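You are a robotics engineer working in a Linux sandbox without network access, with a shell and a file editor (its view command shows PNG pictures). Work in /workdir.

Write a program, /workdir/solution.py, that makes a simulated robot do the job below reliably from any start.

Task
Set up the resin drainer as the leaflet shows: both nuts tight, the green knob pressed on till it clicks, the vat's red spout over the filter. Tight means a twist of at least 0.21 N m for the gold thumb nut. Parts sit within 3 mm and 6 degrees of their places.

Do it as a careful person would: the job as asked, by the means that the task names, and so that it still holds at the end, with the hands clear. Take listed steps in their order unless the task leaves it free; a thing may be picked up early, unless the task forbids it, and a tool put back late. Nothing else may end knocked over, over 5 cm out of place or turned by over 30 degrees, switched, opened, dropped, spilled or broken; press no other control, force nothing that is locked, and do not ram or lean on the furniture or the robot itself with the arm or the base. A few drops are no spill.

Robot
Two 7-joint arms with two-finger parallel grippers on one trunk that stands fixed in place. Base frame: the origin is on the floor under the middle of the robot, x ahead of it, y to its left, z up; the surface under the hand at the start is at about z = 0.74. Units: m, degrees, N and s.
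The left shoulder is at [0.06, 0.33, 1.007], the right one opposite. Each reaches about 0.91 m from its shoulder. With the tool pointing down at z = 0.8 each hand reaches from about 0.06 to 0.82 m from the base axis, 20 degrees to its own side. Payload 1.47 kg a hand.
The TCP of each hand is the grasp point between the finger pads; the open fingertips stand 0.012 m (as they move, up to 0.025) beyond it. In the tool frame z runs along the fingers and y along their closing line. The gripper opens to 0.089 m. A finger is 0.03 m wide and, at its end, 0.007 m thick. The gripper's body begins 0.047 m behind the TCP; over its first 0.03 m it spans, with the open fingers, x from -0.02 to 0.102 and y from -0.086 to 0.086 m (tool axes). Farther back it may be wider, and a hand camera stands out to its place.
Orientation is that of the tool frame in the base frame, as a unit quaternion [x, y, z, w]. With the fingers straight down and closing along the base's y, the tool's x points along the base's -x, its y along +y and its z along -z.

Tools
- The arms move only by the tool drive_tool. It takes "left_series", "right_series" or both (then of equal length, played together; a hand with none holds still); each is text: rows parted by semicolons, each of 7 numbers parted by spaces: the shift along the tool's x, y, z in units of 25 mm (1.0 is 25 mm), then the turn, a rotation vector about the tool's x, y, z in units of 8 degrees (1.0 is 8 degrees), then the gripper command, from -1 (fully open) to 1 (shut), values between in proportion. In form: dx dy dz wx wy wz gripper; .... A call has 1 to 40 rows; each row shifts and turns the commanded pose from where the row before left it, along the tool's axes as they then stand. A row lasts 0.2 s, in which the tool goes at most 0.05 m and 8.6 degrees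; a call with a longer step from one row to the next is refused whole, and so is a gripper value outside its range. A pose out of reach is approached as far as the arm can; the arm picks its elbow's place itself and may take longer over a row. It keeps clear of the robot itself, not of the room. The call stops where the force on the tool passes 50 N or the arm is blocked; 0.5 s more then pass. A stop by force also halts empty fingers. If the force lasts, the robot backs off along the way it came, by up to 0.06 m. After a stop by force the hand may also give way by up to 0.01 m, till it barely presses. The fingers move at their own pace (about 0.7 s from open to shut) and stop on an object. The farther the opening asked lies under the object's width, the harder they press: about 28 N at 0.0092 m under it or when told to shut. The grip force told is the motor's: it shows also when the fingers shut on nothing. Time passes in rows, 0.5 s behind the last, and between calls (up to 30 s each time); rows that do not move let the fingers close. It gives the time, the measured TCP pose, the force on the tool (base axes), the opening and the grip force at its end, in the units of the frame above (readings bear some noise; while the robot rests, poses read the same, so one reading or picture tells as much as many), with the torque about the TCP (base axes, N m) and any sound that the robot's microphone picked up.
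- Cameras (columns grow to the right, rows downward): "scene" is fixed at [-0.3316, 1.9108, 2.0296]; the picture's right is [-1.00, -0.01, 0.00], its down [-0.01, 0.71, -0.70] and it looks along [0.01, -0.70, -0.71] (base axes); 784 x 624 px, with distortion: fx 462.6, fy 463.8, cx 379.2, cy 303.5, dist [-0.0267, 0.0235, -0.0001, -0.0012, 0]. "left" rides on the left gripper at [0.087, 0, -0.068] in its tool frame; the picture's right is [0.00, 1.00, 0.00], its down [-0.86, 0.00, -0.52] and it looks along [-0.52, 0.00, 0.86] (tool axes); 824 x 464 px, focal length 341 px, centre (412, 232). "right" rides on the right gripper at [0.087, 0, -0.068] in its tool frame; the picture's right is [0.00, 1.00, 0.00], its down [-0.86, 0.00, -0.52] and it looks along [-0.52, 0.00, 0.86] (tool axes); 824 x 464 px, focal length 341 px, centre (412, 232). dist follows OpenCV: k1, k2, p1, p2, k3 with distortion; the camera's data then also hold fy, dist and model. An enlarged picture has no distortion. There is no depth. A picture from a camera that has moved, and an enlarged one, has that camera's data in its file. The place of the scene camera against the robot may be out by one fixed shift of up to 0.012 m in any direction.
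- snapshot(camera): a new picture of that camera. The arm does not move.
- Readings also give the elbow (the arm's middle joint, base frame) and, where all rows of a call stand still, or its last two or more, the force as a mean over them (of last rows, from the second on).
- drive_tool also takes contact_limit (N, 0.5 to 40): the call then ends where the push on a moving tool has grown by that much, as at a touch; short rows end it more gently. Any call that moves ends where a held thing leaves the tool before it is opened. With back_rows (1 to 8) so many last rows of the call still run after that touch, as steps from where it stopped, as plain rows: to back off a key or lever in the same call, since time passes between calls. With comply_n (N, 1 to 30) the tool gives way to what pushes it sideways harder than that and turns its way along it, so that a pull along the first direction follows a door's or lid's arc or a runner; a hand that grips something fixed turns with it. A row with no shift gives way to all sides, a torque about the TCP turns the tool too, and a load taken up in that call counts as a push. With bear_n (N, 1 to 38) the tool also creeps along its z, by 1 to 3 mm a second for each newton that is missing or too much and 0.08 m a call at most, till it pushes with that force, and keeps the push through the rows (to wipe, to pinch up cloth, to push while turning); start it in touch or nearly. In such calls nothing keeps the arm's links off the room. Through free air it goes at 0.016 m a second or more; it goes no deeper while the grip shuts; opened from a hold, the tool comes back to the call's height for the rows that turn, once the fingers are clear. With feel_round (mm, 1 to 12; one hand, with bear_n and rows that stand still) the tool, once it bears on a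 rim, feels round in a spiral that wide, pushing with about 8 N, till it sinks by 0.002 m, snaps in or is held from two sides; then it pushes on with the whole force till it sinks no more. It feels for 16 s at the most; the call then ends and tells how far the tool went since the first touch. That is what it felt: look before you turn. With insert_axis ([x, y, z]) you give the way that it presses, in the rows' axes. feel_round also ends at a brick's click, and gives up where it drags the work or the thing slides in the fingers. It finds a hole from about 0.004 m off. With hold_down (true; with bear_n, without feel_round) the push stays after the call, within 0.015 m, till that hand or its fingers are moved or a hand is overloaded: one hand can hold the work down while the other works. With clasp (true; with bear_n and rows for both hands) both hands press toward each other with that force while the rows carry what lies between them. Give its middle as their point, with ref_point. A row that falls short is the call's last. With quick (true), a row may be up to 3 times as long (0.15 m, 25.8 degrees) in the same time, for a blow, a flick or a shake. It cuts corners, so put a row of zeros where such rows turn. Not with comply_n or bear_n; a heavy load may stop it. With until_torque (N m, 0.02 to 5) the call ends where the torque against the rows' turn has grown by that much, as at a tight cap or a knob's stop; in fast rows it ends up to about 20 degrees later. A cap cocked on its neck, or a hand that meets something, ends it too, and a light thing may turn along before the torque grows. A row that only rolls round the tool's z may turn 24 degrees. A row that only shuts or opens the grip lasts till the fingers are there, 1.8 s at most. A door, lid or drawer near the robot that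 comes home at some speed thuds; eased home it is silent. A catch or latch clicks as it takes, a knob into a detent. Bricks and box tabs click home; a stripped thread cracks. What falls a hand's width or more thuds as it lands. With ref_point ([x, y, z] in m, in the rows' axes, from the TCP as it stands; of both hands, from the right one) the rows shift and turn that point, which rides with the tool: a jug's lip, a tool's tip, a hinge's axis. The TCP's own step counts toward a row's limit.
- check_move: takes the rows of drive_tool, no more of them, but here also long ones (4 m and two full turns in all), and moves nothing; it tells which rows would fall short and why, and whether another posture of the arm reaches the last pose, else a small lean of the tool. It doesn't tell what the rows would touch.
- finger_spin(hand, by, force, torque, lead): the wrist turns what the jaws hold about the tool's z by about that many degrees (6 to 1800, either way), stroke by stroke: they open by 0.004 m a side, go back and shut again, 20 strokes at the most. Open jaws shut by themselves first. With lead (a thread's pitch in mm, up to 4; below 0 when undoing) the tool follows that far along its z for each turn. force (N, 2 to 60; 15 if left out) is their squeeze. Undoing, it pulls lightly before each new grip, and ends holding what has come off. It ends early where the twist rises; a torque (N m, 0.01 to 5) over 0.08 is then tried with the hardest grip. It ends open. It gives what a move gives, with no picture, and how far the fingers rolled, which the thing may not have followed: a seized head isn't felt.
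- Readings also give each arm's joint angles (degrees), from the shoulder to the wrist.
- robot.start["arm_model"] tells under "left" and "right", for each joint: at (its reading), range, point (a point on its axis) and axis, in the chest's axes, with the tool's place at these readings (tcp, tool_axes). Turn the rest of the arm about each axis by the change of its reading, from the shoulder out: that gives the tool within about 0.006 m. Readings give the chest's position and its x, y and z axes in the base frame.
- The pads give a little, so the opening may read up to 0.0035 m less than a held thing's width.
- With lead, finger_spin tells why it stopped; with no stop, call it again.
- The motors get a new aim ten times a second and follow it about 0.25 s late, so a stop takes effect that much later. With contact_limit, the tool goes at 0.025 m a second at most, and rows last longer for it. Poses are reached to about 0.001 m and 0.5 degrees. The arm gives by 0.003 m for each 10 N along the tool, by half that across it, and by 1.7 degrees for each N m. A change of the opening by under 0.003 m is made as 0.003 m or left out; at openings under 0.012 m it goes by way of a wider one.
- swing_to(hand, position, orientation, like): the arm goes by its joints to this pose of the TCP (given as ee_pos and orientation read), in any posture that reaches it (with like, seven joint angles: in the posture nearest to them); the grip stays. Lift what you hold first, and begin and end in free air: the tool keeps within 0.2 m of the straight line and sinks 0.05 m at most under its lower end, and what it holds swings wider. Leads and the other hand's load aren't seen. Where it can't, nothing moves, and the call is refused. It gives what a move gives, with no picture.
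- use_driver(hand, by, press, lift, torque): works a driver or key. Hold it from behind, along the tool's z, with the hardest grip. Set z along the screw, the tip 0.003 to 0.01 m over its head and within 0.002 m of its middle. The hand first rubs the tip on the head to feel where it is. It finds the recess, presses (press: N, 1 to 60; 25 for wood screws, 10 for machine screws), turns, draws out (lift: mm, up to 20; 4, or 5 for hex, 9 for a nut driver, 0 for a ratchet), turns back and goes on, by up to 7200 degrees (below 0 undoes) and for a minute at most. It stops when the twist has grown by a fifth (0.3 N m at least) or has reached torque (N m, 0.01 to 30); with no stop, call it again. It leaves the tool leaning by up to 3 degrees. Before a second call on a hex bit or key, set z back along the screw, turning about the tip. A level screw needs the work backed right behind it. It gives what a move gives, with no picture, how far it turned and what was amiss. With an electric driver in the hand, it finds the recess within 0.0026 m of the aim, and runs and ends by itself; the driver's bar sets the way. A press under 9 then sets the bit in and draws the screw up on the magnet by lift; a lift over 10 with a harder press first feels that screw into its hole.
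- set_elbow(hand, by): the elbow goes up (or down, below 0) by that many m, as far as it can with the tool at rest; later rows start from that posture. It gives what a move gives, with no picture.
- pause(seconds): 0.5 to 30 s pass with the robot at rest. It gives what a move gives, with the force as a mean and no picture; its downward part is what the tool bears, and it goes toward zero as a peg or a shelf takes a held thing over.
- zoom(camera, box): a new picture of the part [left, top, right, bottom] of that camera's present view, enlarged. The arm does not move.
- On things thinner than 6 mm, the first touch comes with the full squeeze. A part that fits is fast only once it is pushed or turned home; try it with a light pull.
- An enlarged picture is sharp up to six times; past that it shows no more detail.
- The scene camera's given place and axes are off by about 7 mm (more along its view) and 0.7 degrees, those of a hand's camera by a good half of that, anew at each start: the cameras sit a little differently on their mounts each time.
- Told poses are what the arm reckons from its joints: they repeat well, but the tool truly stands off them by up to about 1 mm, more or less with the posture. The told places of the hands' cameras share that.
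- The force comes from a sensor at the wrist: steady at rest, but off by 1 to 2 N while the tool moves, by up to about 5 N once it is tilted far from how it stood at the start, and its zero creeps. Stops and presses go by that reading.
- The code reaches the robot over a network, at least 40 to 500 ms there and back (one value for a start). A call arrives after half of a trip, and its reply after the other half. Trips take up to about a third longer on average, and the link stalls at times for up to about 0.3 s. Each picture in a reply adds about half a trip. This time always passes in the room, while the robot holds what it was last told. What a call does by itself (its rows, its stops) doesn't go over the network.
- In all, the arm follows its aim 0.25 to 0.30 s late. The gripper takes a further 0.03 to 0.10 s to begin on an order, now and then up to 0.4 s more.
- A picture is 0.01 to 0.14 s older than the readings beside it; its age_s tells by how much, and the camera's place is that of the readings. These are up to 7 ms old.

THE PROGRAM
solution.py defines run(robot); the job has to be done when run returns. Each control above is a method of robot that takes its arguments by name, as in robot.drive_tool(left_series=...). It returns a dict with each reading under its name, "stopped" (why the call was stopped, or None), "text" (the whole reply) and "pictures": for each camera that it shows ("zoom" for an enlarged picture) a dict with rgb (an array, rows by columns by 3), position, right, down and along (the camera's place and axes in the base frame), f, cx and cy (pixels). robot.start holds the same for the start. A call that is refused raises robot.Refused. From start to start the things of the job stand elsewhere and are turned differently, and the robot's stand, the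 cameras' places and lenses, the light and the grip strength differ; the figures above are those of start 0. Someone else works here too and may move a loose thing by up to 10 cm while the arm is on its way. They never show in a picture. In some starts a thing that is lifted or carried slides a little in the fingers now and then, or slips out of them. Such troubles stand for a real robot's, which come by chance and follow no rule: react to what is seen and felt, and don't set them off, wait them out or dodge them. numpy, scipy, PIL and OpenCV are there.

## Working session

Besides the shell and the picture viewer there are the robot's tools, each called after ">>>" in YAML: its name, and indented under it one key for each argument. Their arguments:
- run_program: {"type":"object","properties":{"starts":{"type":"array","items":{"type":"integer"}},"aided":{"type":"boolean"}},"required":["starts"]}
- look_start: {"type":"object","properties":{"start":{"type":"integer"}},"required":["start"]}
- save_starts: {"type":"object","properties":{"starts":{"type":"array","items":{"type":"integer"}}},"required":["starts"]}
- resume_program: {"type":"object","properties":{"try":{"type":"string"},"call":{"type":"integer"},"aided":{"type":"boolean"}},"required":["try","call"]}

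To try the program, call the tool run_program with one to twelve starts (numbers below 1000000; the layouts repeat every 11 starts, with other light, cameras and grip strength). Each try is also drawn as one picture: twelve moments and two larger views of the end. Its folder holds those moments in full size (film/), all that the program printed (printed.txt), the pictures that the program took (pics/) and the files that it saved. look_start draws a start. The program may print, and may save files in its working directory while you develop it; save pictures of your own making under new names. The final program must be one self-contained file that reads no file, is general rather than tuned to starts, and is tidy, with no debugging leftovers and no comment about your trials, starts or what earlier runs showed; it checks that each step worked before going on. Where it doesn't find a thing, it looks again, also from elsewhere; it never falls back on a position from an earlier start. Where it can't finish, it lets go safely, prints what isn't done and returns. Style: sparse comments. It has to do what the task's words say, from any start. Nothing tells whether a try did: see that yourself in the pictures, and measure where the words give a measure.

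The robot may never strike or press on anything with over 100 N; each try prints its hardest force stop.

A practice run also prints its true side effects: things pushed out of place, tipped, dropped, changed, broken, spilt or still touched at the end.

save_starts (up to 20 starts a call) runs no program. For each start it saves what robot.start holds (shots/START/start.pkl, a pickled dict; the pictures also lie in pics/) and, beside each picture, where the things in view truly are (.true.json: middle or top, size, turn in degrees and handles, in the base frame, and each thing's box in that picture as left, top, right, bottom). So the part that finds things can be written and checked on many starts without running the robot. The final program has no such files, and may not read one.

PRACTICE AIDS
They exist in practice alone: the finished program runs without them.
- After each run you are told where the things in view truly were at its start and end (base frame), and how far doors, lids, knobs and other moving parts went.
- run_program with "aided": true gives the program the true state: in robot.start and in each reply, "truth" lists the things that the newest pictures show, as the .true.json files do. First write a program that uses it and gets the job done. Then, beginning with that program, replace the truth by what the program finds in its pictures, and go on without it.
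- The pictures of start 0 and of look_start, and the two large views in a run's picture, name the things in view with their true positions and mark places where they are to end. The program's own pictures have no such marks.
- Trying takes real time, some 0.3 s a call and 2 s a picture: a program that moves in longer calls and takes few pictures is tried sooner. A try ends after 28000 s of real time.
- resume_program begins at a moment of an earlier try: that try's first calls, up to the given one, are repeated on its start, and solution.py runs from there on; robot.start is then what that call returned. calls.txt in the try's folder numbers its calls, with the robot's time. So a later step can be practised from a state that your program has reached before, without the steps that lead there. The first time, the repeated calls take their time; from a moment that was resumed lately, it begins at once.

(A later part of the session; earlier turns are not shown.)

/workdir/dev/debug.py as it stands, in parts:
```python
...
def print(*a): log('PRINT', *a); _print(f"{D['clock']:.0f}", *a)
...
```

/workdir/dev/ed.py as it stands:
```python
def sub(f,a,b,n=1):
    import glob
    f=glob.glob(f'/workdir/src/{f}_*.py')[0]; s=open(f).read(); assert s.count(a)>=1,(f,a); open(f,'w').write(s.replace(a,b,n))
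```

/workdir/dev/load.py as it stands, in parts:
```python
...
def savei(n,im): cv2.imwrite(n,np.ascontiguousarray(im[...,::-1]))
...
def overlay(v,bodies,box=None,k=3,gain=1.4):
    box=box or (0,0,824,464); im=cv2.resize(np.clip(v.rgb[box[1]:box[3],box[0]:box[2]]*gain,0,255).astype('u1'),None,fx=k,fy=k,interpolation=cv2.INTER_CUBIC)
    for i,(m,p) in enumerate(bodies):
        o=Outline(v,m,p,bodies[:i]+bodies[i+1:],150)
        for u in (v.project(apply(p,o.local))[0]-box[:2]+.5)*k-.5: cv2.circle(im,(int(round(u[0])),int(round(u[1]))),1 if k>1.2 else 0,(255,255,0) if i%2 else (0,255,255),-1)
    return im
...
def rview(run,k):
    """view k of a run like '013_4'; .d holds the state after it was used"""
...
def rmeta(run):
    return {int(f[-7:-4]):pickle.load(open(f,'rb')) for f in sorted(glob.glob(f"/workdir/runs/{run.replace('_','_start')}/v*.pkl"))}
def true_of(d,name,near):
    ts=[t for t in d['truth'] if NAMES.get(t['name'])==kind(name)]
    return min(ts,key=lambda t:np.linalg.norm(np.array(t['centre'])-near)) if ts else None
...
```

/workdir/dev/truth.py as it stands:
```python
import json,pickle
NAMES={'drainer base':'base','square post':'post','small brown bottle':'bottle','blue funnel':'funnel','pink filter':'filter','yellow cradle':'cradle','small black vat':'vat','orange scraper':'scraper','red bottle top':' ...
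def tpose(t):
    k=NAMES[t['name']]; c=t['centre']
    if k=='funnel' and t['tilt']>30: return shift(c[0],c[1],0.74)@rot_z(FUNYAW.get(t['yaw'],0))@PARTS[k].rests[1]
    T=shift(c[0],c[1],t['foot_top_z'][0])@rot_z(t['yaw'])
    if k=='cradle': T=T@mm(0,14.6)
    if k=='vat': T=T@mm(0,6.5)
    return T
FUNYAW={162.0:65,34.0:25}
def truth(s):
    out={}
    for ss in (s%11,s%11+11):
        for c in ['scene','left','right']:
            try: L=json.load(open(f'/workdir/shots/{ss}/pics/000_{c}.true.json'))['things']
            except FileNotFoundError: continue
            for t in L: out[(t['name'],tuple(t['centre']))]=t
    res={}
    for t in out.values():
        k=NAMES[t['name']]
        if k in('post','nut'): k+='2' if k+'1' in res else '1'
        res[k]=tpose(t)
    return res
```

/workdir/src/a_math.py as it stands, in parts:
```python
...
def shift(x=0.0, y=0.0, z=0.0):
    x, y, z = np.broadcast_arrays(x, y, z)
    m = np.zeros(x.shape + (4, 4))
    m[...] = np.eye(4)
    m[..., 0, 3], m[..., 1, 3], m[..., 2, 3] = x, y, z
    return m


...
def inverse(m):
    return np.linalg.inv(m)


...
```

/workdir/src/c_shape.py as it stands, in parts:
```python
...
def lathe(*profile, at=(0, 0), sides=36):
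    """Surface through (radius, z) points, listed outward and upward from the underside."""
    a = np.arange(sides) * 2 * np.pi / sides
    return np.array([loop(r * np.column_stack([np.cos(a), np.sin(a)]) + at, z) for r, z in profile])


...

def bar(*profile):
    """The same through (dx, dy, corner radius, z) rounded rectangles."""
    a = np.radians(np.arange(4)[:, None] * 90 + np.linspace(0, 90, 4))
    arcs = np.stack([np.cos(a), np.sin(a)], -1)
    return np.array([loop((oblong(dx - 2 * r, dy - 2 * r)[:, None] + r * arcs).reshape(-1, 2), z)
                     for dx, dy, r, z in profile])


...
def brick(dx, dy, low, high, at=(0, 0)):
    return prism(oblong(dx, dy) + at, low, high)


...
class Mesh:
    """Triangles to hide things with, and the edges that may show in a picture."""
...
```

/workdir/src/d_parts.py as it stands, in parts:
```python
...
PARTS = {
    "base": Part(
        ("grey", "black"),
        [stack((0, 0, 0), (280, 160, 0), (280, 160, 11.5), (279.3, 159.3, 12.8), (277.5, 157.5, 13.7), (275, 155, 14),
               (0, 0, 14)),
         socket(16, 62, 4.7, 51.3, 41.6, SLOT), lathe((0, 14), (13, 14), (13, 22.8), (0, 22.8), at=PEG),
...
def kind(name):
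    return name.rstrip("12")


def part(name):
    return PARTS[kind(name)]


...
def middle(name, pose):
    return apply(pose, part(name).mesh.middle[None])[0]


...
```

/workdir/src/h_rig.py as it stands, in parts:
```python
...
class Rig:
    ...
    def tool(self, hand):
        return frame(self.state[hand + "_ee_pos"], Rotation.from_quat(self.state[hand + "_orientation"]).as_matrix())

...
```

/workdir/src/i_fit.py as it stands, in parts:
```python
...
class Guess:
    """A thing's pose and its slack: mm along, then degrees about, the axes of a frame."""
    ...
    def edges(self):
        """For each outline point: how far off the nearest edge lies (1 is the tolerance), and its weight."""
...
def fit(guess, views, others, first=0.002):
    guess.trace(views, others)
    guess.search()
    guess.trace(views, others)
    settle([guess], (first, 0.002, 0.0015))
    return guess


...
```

View /tmp/m.png

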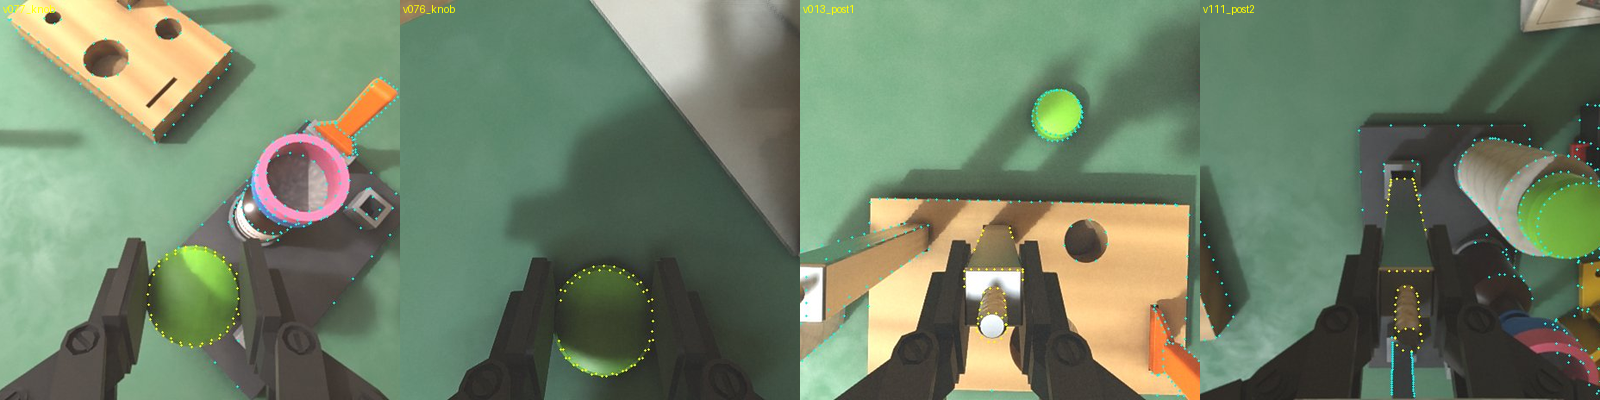

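```bash
cd /workdir; cat > /tmp/c.py <<'E'
exec(open('/workdir/dev/load.py').read())
rows=[]
for run,k,box in [('024_16',12,(362,230,462,370)),('024_16',13,(362,230,462,370)),('024_21',111,(362,250,462,390)),('024_19',90,(362,324,462,464))]:
    v=rview(run,k); d=v.d
    if d['held']: p=v.tool@d['gripped']
    else: p=d['poses']['post1']
    t=true_of(d,'post1',middle('post1',p)); print(t['size'],t['foot_top_z'],t['centre'],middle('post1',p),p[2,3])
    rows.append(overlay(v,[(part('post').mesh,p)],box,4,1.5))
savei('/tmp/m.png',np.hstack(rows))
E
python3 /tmp/c.py
```

```text
[0.02, 0.02, 0.183] [0.746, 0.929] [0.682, 0.385, 0.837] [0.681 0.386 0.837] 0.7459991727866279
[0.02, 0.02, 0.183] [0.746, 0.929] [0.682, 0.384, 0.838] [0.681 0.386 0.837] 0.7459984036271298
[0.02, 0.02, 0.183] [0.781, 0.965] [0.692, 0.023, 0.873] [0.695 0.023 0.874] 0.782746270615527
[0.02, 0.02, 0.183] [0.74, 0.923] [0.41, 0.14, 0.831] [0.408 0.14  0.831] 0.7399999999999998
```

View /tmp/m.png

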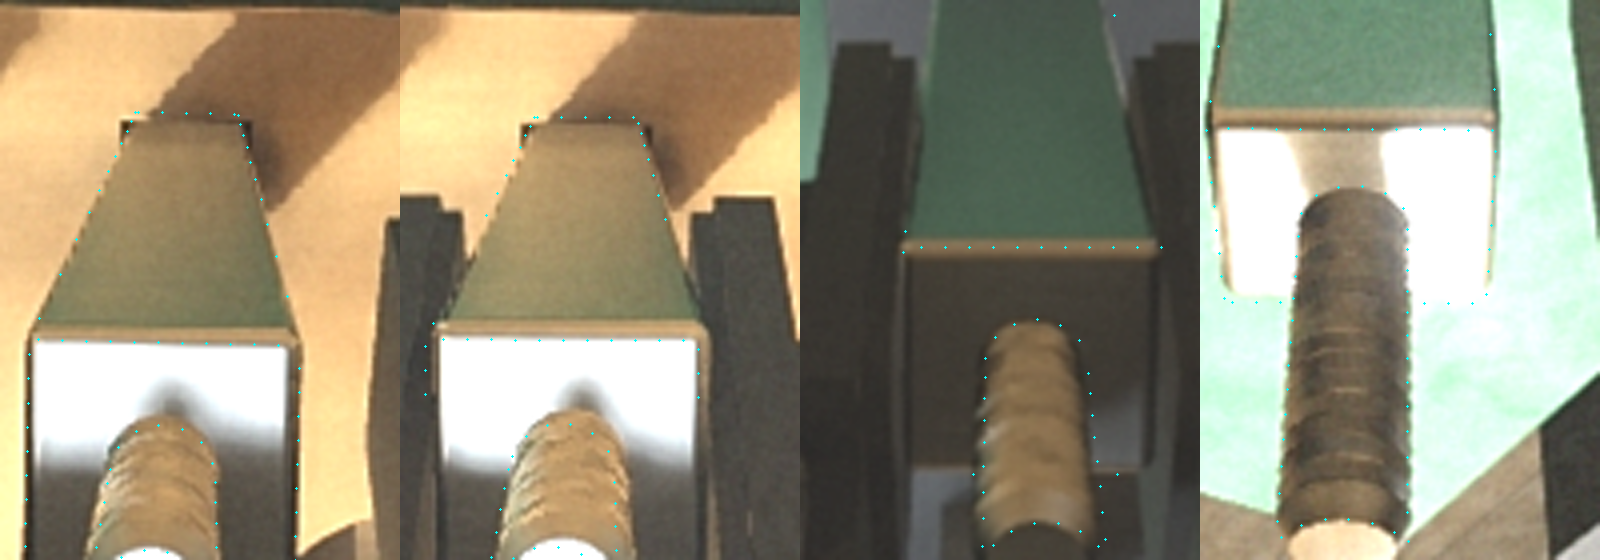

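```bash
cd /workdir; python3 - <<'E'
exec(open('dev/ed.py').read())
sub('c','''def bar(*profile):
    """The same through (dx, dy, corner radius, z) rounded rectangles."""
    a = np.radians(np.arange(4)[:, None] * 90 + np.linspace(0, 90, 4))''','''def bar(*profile, facets=3):
    """The same through (dx, dy, corner radius, z) rectangles with rounded or cut corners."""
    a = np.radians(np.arange(4)[:, None] * 90 + np.linspace(0, 90, facets + 1))''')
E
cat > /tmp/d.py <<'E'
exec(open('/workdir/dev/load.py').read())
V=[]
for run in [f'024_{i}' for i in (11,13,16,17,19,20,21)]:
    c=0
    for k,d in rmeta(run).items():
        if d['held'] and kind(d['held'][0])=='post' and d['f']<360:
            c+=1
            if c<=3: V.append(rview(run,k))
        elif not d['held']: c=0
print(len(V))
def mk(w=20,cut=1,top=162,tc=1,r=3.9,rt=3,zt=181,tip=183):
    return [bar((0,0,0,0),(w-2*tc,w-2*tc,0.1,0),(w,w,cut,tc),(w,w,cut,top-tc),(w-2*tc,w-2*tc,0.1,top),(0,0,0,top),facets=1),lathe((0,top),(r,top),(r,zt),(rt,tip),(0,tip),sides=18)]
def score(pieces):
    PARTS['post'].mesh=Mesh(*pieces); S=[];E=[]
    for v in V:
        d=v.d; n=d['held'][0]; oth=[(part(a).mesh,b) for a,b in d['poses'].items() if a!=n]
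        g=fit(Guess('post',v.tool@d['held'][1],(1,0.4,0.7,0.4,1,0.4),v.tool@shift(0,0,.012)),[v],oth); o,w=g.edges(); S.append((w*np.exp(-1.5*o**2)).mean())
        t=true_of(d,n,middle(n,g.pose)); E.append((inverse(v.tool)[:3,:3]@(middle(n,g.pose)-t['centre']))*1000)
    return round(np.mean(S),3),np.median(E,0).round(1),np.percentile(np.abs(E),85,axis=0).round(1)
print('old',score([brick(19.4, 19.4, 0, 161.7), lathe((0, 161.7), (3.8, 161.7), (3.8, 183), (0, 183), sides=18)]))
print('new',score(mk()))
for k,vs in dict(w=(19.6,20.3),cut=(.6,1.3),top=(161.5,162.5),tc=(.6,.8,1.3),r=(3.7,4.1),rt=(2.6,3.3),zt=(180,182),tip=(182.4,183.6)).items():
    for x in vs: print(k,x,score(mk(**{k:x})))
E
OMP_NUM_THREADS=1 python3 /tmp/d.py 2>/dev/null| sed 's/np.float..//; s/array//g'
```

```text
56
old ((0.819), ([ 0.1, -0.1,  0.4]), ([1.4, 0.9, 1.3]))
new ((0.773), ([ 0.6, -0.1,  0.4]), ([1.4, 0.9, 1.3]))
w 19.6 ((0.753), ([ 1.2, -0.1,  0.1]), ([1.9, 0.9, 1.2]))
w 20.3 ((0.781), ([ 0. , -0.1,  0.5]), ([1.3, 0.9, 1.4]))
cut 0.6 ((0.816), ([ 0.2, -0.1,  0.5]), ([1.7, 0.9, 1.3]))
cut 1.3 ((0.729), ([ 0.6, -0.1,  0.3]), ([1.6, 0.9, 1.2]))
top 161.5 ((0.77), ([ 0.3, -0.1,  0.3]), ([1.2, 0.9, 1.2]))
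top 162.5 ((0.771), ([ 0.7, -0.1,  0.5]), ([1.7, 0.9, 1.3]))
tc 0.6 ((0.77), ([ 0.5, -0.1,  0.4]), ([1.4, 0.9, 1.5]))
tc 0.8 ((0.774), ([ 0.5, -0.1,  0.4]), ([1.4, 0.9, 1.4]))
tc 1.3 ((0.758), ([ 0.5, -0.1,  0.3]), ([1.6, 0.9, 1.1]))
r 3.7 ((0.776), ([ 0.7, -0.1,  0.3]), ([1.4, 0.9, 1.2]))
r 4.1 ((0.757), ([ 0.5, -0.1,  0.4]), ([1.3, 0.9, 1.3]))
rt 2.6 ((0.767), ([ 0.7, -0.1,  0.4]), ([1.4, 0.9, 1.2]))
rt 3.3 ((0.768), ([ 0.6, -0.1,  0.4]), ([1.4, 0.9, 1.3]))
zt 180 ((0.771), ([ 0.6, -0.1,  0.3]), ([1.4, 0.9, 1.2]))
zt 182 ((0.761), ([ 0.6, -0.1,  0.4]), ([1.4, 0.9, 1.4]))
tip 182.4 ((0.771), ([ 0.7, -0.1,  0.5]), ([1.6, 0.9, 1.3]))
tip 183.6 ((0.766), ([ 0.4, -0.1,  0.2]), ([1.3, 0.9, 1.2]))
```

```bash
cd /workdir; wc -l src/*.py; cat src/l_worker.py
```

```text
   108 src/a_math.py
    87 src/b_kin.py
   105 src/c_shape.py
   225 src/d_parts.py
   204 src/e_view.py
    71 src/f_clear.py
   211 src/g_plan.py
   121 src/h_rig.py
   190 src/i_fit.py
   243 src/j_world.py
   171 src/k_tactics.py
   333 src/l_worker.py
   185 src/m_job.py
  2254 total
# ---------------------------------------------------------------- looking, taking and putting

SURVEY = (("left", (0.44, 0.36, 1.10), (0,), -15), ("right", (0.40, -0.25, 1.10), (0,), -15),
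          ("right", (0.60, -0.38, 1.10), (90, -90), -25), ("right", (0.74, -0.17, 1.11), (180,), -35),
          ("right", (0.36, -0.33, 1.12), (120, 150, 180, 210, 240), 0), ("left", (0.60, 0.10, 1.10), (90, -90), -25),
          ("left", (0.77, 0.30, 1.10), (180,), -38))
# The cradle goes down with one end higher, so that its holes find their studs one at a time.
TIPPED = mm(-92) @ rot_y(-1.7) @ mm(92)


class Hold:
    """A part in a hand: its pose in the tool frame as gripped and as last seen, and where it came from."""

    def __init__(self, name, hand, grip, pose, opening, origin, carrier):
        self.name, self.hand, self.grip, self.gripped, self.pose = name, hand, grip, pose, pose
        self.opening, self.origin, self.carrier = opening, origin, carrier
        self.down = unit(-(origin @ inverse(pose))[2, :3] * [1, 0, 1])
        self.shape = "pinched roll" if name == "roll" else name


class Worker:
    def __init__(self, robot):
        self.rig, self.world, self.held = Rig(robot), World(), None
        self.tactics, self.sweeps = Tactics(self.rig, self.world), 0

    def travel(self, hand, joints, opening=None, park=True):
        rig = self.rig
        if park:
            self.park(other(hand))
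        if opening is not None and opening < rig.asked[hand]:
            rig.jaws(hand, opening)
        load = skin_balls(self.held.name, self.held.pose) if self.held and self.held.hand == hand else None
        route = Planner(rig, hand, self.world.room(), self.world.poses).route(joints, rig.opening(hand), load)
        if route is None:
            raise Trouble(f"there is no free route for the {hand} arm")
        for posture in route:
            rig.swing(hand, posture)
            self.feel()
        if opening is not None and opening > rig.asked[hand]:
            rig.jaws(hand, opening)

    def park(self, hand):
        parked = self.tactics.parked.get(hand)
        if parked is not None and np.abs(self.rig.joints(hand) - parked)[:6].max() > 8:
            parked[6] = np.clip(self.rig.joints(hand)[6], parked[6] - 20, parked[6] + 20).clip(-150, 150)
            self.travel(hand, parked, park=False)

    def sweep(self):
        """Pictures of the whole bench from above, from other places each time."""
        views, rng = [], np.random.default_rng(self.sweeps)
        spread, self.sweeps = min(self.sweeps, 1), self.sweeps + 1
        for hand, place, yaws, pitch in SURVEY:
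            place, yaws = place + spread * rng.uniform(-0.07, 0.05, 3) * [1, 1, 0], np.add(yaws, spread * rng.uniform(-35, 35))
            planner = Planner(self.rig, hand, self.world.room(), self.world.poses, self.tactics.parked.get(other(hand)))
            way = planner.way(shift(*place) @ hand_down(yaws, pitch), Stroke(), Stroke())
            if way:
                try:
                    self.travel(hand, way.joints, WIDEST)
                except Trouble as trouble:
                    print(trouble)
                views.append(self.rig.snapshot(hand))
        return views

    def survey(self):
        first = [self.rig.view(hand, self.rig.state["pictures"][hand]) for hand in HANDS]
        self.world.survey(first + self.sweep())
        self.tactics.choose_parking()

    def search(self, name):
        """Look for a missing thing: round where it was from several sides, then everywhere."""
        last, views = self.world.lost[name], []
        for _ in range(3 if last is not None else 0):
            near = middle(name, last)
            way = self.tactics.viewpoint(np.array([*near[:2], BENCH + 0.03]), [view.camera[:3, 3] for view in views])
            if way:
                self.travel(way.hand, way.joints)
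                views.append(self.rig.snapshot(way.hand))
                if self.world.find(name, views, near, 0.85 if len(views) == 1 else 0.65):
                    return
        if not self.world.find(name, views + self.sweep(), enough=0.5):
            raise Trouble(f"the {kind(name)} is nowhere to be seen")

    def picture(self, hand, close=None):
        """A picture, and an enlarged one round close if that is given, with the held part fitted in them."""
        views = [self.rig.snapshot(hand)]
        if close is not None:
            views.append(self.rig.zoom(hand, close, 0.045))
        if self.held:
            self.fit_held(views)
            for view in views:
                view.screens.append((part(self.held.name).mesh, view.tool @ self.held.pose))
        return views

    def fit_held(self, views):
        """Follow the part in the fingers, where it may have slid down or turned."""
        held, others, tool = self.held, self.world.bodies(), views[0].tool
        pads, snug = tool @ shift(0, 0, 0.012), (0.7, 0.3, 0.25, 0.4, 1.0, 0.4)

        def fitted(pose, slack=snug, seen=views[:1]):
            return fit(Guess(held.shape, tool @ pose, slack, pads), seen, others)

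        down = unit(-tool[2, :3] * [1, 0, 1])
        ways = [down] if down @ held.down > 0.98 else [down, unit(down + held.down), held.down]
        slides = [fitted(shift(*way * drop) @ held.pose, (0.8, 0.2, 0.8, 0.2, 0.7, 0.2))
                  for way in ways for drop in np.arange(0.003, 0.048, 0.0025)]
        slid = max(slides + [fitted(held.pose, (3, 0.5, 3, 1.0, 6, 0.5))], key=Guess.evidence)
        stays = max(fitted(held.pose), fitted(held.gripped), key=Guess.evidence)
        if slid.evidence() > stays.evidence() + 7 + 0.08 * abs(stays.evidence()):
            held.gripped = inverse(tool) @ slid.pose
        held.pose, held.down = inverse(tool) @ fitted(held.gripped, seen=views).pose, down

    def look(self, hand, *names, around=False, close=None):
        """Bring the named things up to date, and with around also check the others that are in view."""
        world, views = self.world, self.picture(hand, close)
        changed = []
        for name in dict.fromkeys([*names, *(world.poses if around else ())]):
            if name not in world.poses or name == "leaflet":
                continue
            near = np.linalg.norm(middle(name, world.poses[name]) - views[0].tool[:3, 3]) < 0.15 + part(name).mesh.radius
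            support = world.refit(name, views) if name in names or near and name not in world.placed else None
            if not support and world.gone(name, views):
                doubt = 2
            elif name in names and name not in world.placed and support is not None:
                doubt = 2 if not support else 1 if support < 0.55 else 0
            else:
                doubt = 0
            if doubt and name in world.placed:
                world.lose(name, world.poses[name])
                changed.append(name)
            elif doubt and world.follow(name, views, keep=doubt < 2):
                changed.append(name)
        if changed:
            raise Moved(f"the {kind(changed[0])} is not where it was")
        return views

    def feel(self):
        """Check that the held part is still between the fingers."""
        held = self.held
        if held and self.rig.opening(held.hand) < held.opening - max(0.006, 0.2 * held.opening):
            self.world.lose(held.name, self.here())
            self.world.fallen.add(held.name)
            self.held = None
            raise Moved(f"the {kind(held.name)} has slipped out of the fingers")

    def reach(self, name, way):
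        """Bring the open fingers round a part, aiming anew from each picture."""
        rig, world, hand = self.rig, self.world, way.hand
        offset = inverse(world.poses[name]) @ way.pose
        self.travel(hand, way.joints, way.come.opening)
        start = rig.tool(hand)
        try:
            for share in (0.4, 0.0):
                self.look(hand, name, around=share > 0)
                goal = way.come.poses(world.poses[name] @ offset, share)
                if rig.drive(hand, goal, speed=0.025, contact_limit=6)["stopped"]:
                    world.follow(name, self.picture(hand))
                    raise Trouble(f"the fingers met something on their way to the {kind(name)}")
            self.look(hand, name)
            if apart(rig.tool(hand), world.poses[name] @ offset) > 0.0018:
                rig.drive(hand, world.poses[name] @ offset, speed=0.02, contact_limit=6)
        except Trouble:
            rig.drive(hand, start, contact_limit=15)
            raise
        return start

    def pick(self, name, way):
        rig, world, hand, grip = self.rig, self.world, way.hand, way.grip
        start = self.reach(name, way)
        soft = name == "roll"
        rig.jaws(hand, max(0.0, grip.width - (0.009 if soft else 0.015)))
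        if not (-0.007 if soft else -0.004) < rig.opening(hand) - grip.width < 0.003:
            rig.jaws(hand, grip.wide)
            rig.drive(hand, start, contact_limit=15)
            world.follow(name, self.picture(hand))
            raise Trouble(f"the fingers did not close properly on the {kind(name)}")
        tool, carrier = rig.tool(hand), world.on.get(name)
        origin = world.take(name)
        in_hand = inverse(tool) @ origin
        self.held = Hold(name, hand, grip, centred(name, in_hand, grip), rig.opening(hand), origin, carrier)
        self.picture(hand)
        rig.drive(hand, way.go.poses(tool, 1), speed=0.04)
        self.feel()

    def here(self):
        return self.rig.tool(self.held.hand) @ self.held.pose

    def height(self, goal):
        """How far the held part is above a goal."""
        return self.here()[2, 3] - goal[2, 3]

    def carry(self, *goals, **options):
        """Move the held part straight through the poses."""
        stopped = self.rig.drive(self.held.hand, *(goals @ inverse(self.held.pose)), **options)["stopped"]
        self.feel()
        return stopped

    def lower(self, goal, depth, limit=4):
        """Down past the rim and on till the part rests. Tells how far above the goal it is then."""
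        if not (depth and self.carry(shift(0, 0, depth - 0.005) @ goal, speed=0.008, contact_limit=limit)):
            if self.height(goal) < 0.016 or not self.carry(shift(0, 0, 0.006) @ goal, speed=0.02, contact_limit=limit):
                self.carry(shift(0, 0, -0.005 - 0.0006 * limit) @ goal, speed=0.012, contact_limit=limit)
        return self.height(goal)

    def hover(self, goals, depth):
        """Bring the held part over one of the goals. Tells the way and which goal it is."""
        held = self.held
        way = self.tactics.put(self.tactics.planner(held.hand), held.name, held.pose, held.grip, goals, depth)
        if not way:
            raise Trouble(f"the {kind(held.name)} can't be put there as it is held")
        self.travel(held.hand, way.joints)
        return way

    def release(self, way):
        held, rig = self.held, self.rig
        self.world.poses[held.name] = self.here()
        self.held = None
        rig.jaws(held.hand, held.grip.loose)
        rig.drive(held.hand, way.go.poses(rig.tool(held.hand), 1), speed=0.06)

    def set_down(self, goals, depth=0.0):
        """Put the held part on the bench, or back into the block."""
        held, world = self.held, self.world
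        way = self.hover(goals, depth)
        goal = goals[way.index]
        self.look(held.hand, around=True)
        self.carry(shift(0, 0, depth + 0.005) @ goal, speed=0.025, contact_limit=5)
        if self.lower(goal, depth) > 0.005:
            self.carry(shift(0, 0, depth + HOVER) @ goal, speed=0.04)
            raise Trouble(f"the {kind(held.name)} met something as it was set down")
        self.release(way)
        world.poses[held.name], world.on[held.name] = goal, "block" if depth else None
        self.look(held.hand, held.name)

    def put_away(self):
        """Free the hand after a mishap."""
        held, world = self.held, self.world
        options = [(alike(held.name, held.origin), SEATS[held.name].depth)] * (held.carrier == "block")
        near = self.rig.tool(held.hand)[:3, 3]
        options += [(self.tactics.resting(held.name, spot, rest), 0.0)
                    for rest in part(held.name).rests[held.name == "scraper":] for spot in self.tactics.spots(held.name, near)]
        for goals, depth in options:
            if self.tactics.put(self.tactics.planner(held.hand), held.name, held.pose, held.grip, goals, depth):
                return self.set_down(goals, depth)
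        raise Trouble(f"there is no place to set the {kind(held.name)} down")

    def insert(self):
        """Put the held part into its seat, and let go only once it is all the way in."""
        held, world, misses = self.held, self.world, []
        name, hand = held.name, held.hand
        depth = SEATS[name].depth - THREAD * (kind(name) == "nut")
        way = self.hover(alike(name, world.entry(name)), depth)
        for _ in range(6):
            goal = self.aim(way.index, depth) @ (TIPPED if name == "cradle" else np.eye(4))
            if self.feel_in(goal, depth, misses):
                break
            self.carry(shift(0, 0, depth + HOVER - self.height(goal)) @ self.here(), speed=0.03)
        else:
            raise Trouble(f"the {kind(name)} does not go into its place")
        if name in ("cradle", "vat"):
            self.carry(self.here() @ (mm(0, -7) if name == "vat" else inverse(TIPPED)), speed=0.008, contact_limit=2.5)
        self.release(way)
        world.poses[name] = world.entry(name) if kind(name) == "nut" else alike(name, world.seat(name))[way.index]
        world.placed.add(name)
        world.on[name] = SEATS[name].parent
        self.confirm(hand, name)

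    def aim(self, index, depth):
        """Come down to just over the seat, picture by picture. Tells the pose to lower the part to."""
        held, world = self.held, self.world
        name, under = held.name, world.under(held.name)

        def goal():
            return alike(name, world.entry(name))[index]

        def close():
            return None if name in ("cradle", "vat") else goal()[:3, 3] + Z * depth

        if kind(name) in ("roll", "knob", "nut", "cradle"):
            self.carry(shift(0, 0, depth + 0.04) @ goal(), speed=0.06, contact_limit=8)
        self.look(held.hand, *under, around=True, close=close() if kind(name) in ("roll", "knob", "nut") else None)
        for _ in range(3):
            self.carry(shift(0, 0, depth + 0.007) @ goal(), speed=0.025, contact_limit=4)
            views = self.picture(held.hand, close())
            for below in under[-2:] if name == "cradle" else under[-1:]:
                world.refit(below, views, (0.7, 0.7, 0, 0, 0, 0.1))
            if np.linalg.norm((self.here() - goal())[:2, 3]) < 0.003:
                break
            self.carry(shift(0, 0, depth + HOVER) @ goal(), speed=0.04)
        return goal()

    def feel_in(self, goal, depth, misses):
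        """Touch down at one likely place after another till the part goes in. Tells whether it did."""
        held, height = self.held, depth
        for _ in range(14):
            seen = (goal @ inverse(held.pose) @ held.gripped)[:2, 3]
            aim = shift(*next_try([at[:2] - seen for at in misses if abs(at[2] - height) < 0.003]), 0) @ goal
            clear = max(self.height(goal), height + 0.002)
            self.carry(shift(0, 0, clear - self.height(goal)) @ self.here(), shift(0, 0, clear) @ aim,
                       speed=0.02, contact_limit=6)
            height = self.lower(aim, min(depth, clear))
            if 0.002 < height < 0.6 * depth:
                height = self.lower(aim, 0, 9)
            if height < min(0.5 * depth, 0.009):
                return True
            misses.append(np.append((self.rig.tool(held.hand) @ held.gripped)[:2, 3], height))
        return False

    def confirm(self, hand, name):
        """See that a part which was let go sits where it belongs."""
        world = self.world
        views = self.look(hand, *world.under(name), around=True)
        if not (world.refit(name, views, (2, 2, 2, 1.5, 1.5, 2)) or 0) > 0.5 or not world.sits(name):
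            world.lose(name, world.poses[name])
            raise Moved(f"the {kind(name)} is not seen to sit right")


def next_try(misses):
    """The likeliest place of a seat's mouth, round where it is seen, given the places where it is not."""
    spots = np.mgrid[-20:21, -20:21].reshape(2, -1).T * 0.00025
    odds = 1 / (1 + (spots ** 2).sum(1) / 0.0025 ** 2) ** 2
    for miss in misses:
        odds *= 1 - 0.9 * np.exp(-((spots - miss) ** 2).sum(1) / 0.00085 ** 2)
    return spots[odds.argmax()]


def centred(name, in_hand, grip):
    """The part's pose in the tool frame once the pads have squared and centred it."""
    ideal = inverse(alike(name, np.eye(4)) @ grip.pose)
    ideal = ideal[np.argmax([np.trace(pose[:3, :3].T @ in_hand[:3, :3]) for pose in ideal])]
    pads = np.array([0, 0, fingertip(grip.width) - 0.012])
    x, _, z = apply(in_hand @ inverse(ideal), pads[None])[0]
    about_y = np.degrees(turn_between(np.eye(4), in_hand @ inverse(ideal))[1])
    return shift(x, 0, z) @ rot_y(about_y) @ shift(*-pads) @ inverse(grip.pose)
```

```bash
cd /workdir; cat src/m_job.py
```

```text
# ---------------------------------------------------------------- the job

TIGHT = 0.25
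FASTENED = ("knob", "nut1", "nut2")


class Job(Worker):
    def __init__(self, robot):
        super().__init__(robot)
        self.fast, self.checked = set(), {}

    def done(self, name):
        return name in self.world.placed and (name in self.fast or name not in FASTENED)

    def next_part(self):
        return next((name for name in ORDER if not self.done(name)), None)

    def fetch(self, transfer, fixed=()):
        """Clear the way for a transfer, or if it is clear take the part. Tells whether it is in the hand."""
        name, pick = transfer.name, transfer.pick
        if transfer.blockers:
            self.set_aside(min(transfer.blockers, key=ORDER.index), (*fixed, name))
            return False
        key = (kind(name), pick.hand, pick.grip)
        self.tactics.shunned[key] = self.tactics.shunned.get(key, 0) + 0.5
        self.fast.discard(name)
        self.pick(name, pick)
        return True

    def set_aside(self, name, fixed=(), transfer=None):
        transfer = transfer or self.tactics.to_spot(name, fixed)
        if not transfer:
            self.world.lose(name, self.world.poses[name])
            raise Trouble(f"the {kind(name)} can't be taken where it seems to be")
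        if self.fetch(transfer, fixed):
            self.set_down(alike(name, transfer.goal))

    def boxed_in(self, name):
        """A later part that could not be taken any more once this one is in place."""
        world, tactics = self.world, self.tactics
        others = [later for later in world.loose() if later != name]
        for later in others:
            if apart(self.checked.get(later, np.eye(4)), world.poses[later]) > 0.01:
                if tactics.reachable(later, *tactics.future(later)):
                    self.checked[later] = world.poses[later]
                elif (not tactics.reachable(later, {**world.poses, name: world.seat(name)}, others)
                      and tactics.reachable(later, world.poses, world.loose())):
                    return later

    def install(self, name):
        world, tactics = self.world, self.tactics
        twin = kind(name) + "2"
        if twin != name and twin in world.loose():
            first = tactics.to_seat(name)
            world.swap(name, twin)
            if cheapest([first, tactics.to_seat(name)]) is first:
                world.swap(name, twin)
        early = self.boxed_in(name)
        if early:
            return self.set_aside(early)
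        direct = tactics.to_seat(name)
        if not direct or direct.cost > 6:
            staged = tactics.to_spot(name, limit=direct.cost - 3 if direct else np.inf)
            if staged or not direct:
                return self.set_aside(name, (), staged)
        if self.fetch(direct):
            self.rig.heard = ""
            self.insert()

    def press_knob(self):
        rig, world = self.rig, self.world
        way = self.tactics.press(world.poses["knob"] @ mm(z=19))
        if not way:
            raise Trouble("the knob can't be pressed from any side")
        offset = inverse(world.poses["knob"]) @ way.pose
        self.travel(way.hand, way.joints, 0.0)
        self.look(way.hand, "base", "roll", "knob")
        goal = world.poses["knob"] @ offset
        rig.drive(way.hand, shift(0, 0, 0.005) @ goal, contact_limit=5)
        for force in (16, 26, 34, 40):
            rig.drive(way.hand, shift(0, 0, -0.03) @ goal, speed=0.008, contact_limit=force)
            if rig.clicked():
                self.fast.add("knob")
                break
        rig.drive(way.hand, way.go.poses(goal, 1), speed=0.06)
        if "knob" not in self.fast:
            raise Trouble("the knob has not clicked")
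        self.confirm(way.hand, "knob")

    def screw(self, name):
        """Run a nut down stroke by stroke, then tighten it while reading the twist."""
        rig, world = self.rig, self.world
        way, sweep = self.tactics.wrench(name)
        if not way:
            raise Trouble("the nut can't be turned from any side")
        hand, grip = way.hand, way.grip
        world.poses[name] = shift(*world.poses[name][:3, 3])
        way.pose = shift(*(world.poses[name] - world.seat(name))[:3, 3]) @ way.pose
        offset = inverse(world.poses[name]) @ way.pose
        self.reach(name, way)
        try:
            turned = 0.0
            while turned < 4000:
                nut, rest = world.poses[name], world.seat(name)[2, 3]
                rig.drive(hand, nut @ offset, speed=0.02)
                rig.jaws(hand, grip.width - 0.015)
                if abs(rig.opening(hand) - grip.width) > 0.003:
                    raise Trouble("the fingers did not close properly on the nut")
                sink = min(LEAD * sweep / 360, max(0.0, nut[2, 3] - rest))
                went, firm = rig.circle(hand, nut[:3, 3], -sweep, -sink, until_torque=0.12)
                rig.jaws(hand, grip.loose)
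                if firm:
                    more, twist_now = self.tighten(hand, grip, nut[:3, 3], sweep + went)
                    went += more
                    if twist_now >= TIGHT:
                        self.fast.add(name)
                        break
                turned -= went
                rig.circle(hand, nut[:3, 3], -went, 0.0)
                world.poses[name] = shift(0, 0, sink * went / sweep) @ nut
                self.look(hand, "cradle", name)
            else:
                raise Trouble("the nut does not get tight")
        finally:
            rig.jaws(hand, grip.loose)
            rig.drive(hand, way.go.poses(rig.tool(hand), 1), speed=0.06)
        world.poses[name] = world.seat(name)
        self.confirm(hand, name)

    def tighten(self, hand, grip, centre, room):
        """Turn on in small steps. Tells the turn, and the twist: what the reading falls by as the jaws open."""
        rig, went = self.rig, 0.0
        zero = reading = rig.twist_about(hand, centre)
        rig.jaws(hand, grip.width - 0.015)
        while reading - zero < TIGHT + 0.035 and room + went > 2 and went > -60:
            went += rig.circle(hand, centre, -min(room + went, 7 if went and reading - zero < 0.1 else 3), 0.0, step=2)[0]
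            reading = rig.twist_about(hand, centre)
        rig.jaws(hand, grip.loose)
        return went, reading - rig.twist_about(hand, centre)

    def step(self):
        """Do the next thing that needs doing."""
        world, name = self.world, self.next_part()
        if self.held:
            self.put_away()
        elif world.lost:
            self.search(min(world.lost, key=SEARCH_ORDER.index))
        elif name not in world.placed:
            self.install(name)
        elif name == "knob":
            self.press_knob()
        else:
            self.screw(name)

    def work(self):
        mishaps = {}
        self.survey()
        while self.next_part():
            name = self.next_part()
            try:
                self.step()
                mishaps[name] = mishaps.get(name, 0) + 0.3
            except Trouble as trouble:
                print(f"{trouble}; trying again")
                mishaps[name] = mishaps.get(name, 0) + (0.5 if isinstance(trouble, Moved) else 1)
            if mishaps[name] > 12:
                return

    def finish(self):
        """Let go of whatever is held and bring the hands clear."""
        for action in [self.put_away] * bool(self.held) + [lambda hand=hand: self.park(hand) for hand in HANDS]:
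            try:
                action()
            except Trouble as trouble:
                print(trouble)


def run(robot):
    job = Job(robot)
    try:
        job.work()
    finally:
        job.finish()
        missing = [name for name in ORDER if not job.done(name)]
        print("Not done: " + ", ".join(missing) if missing else "The drainer is set up.")
```

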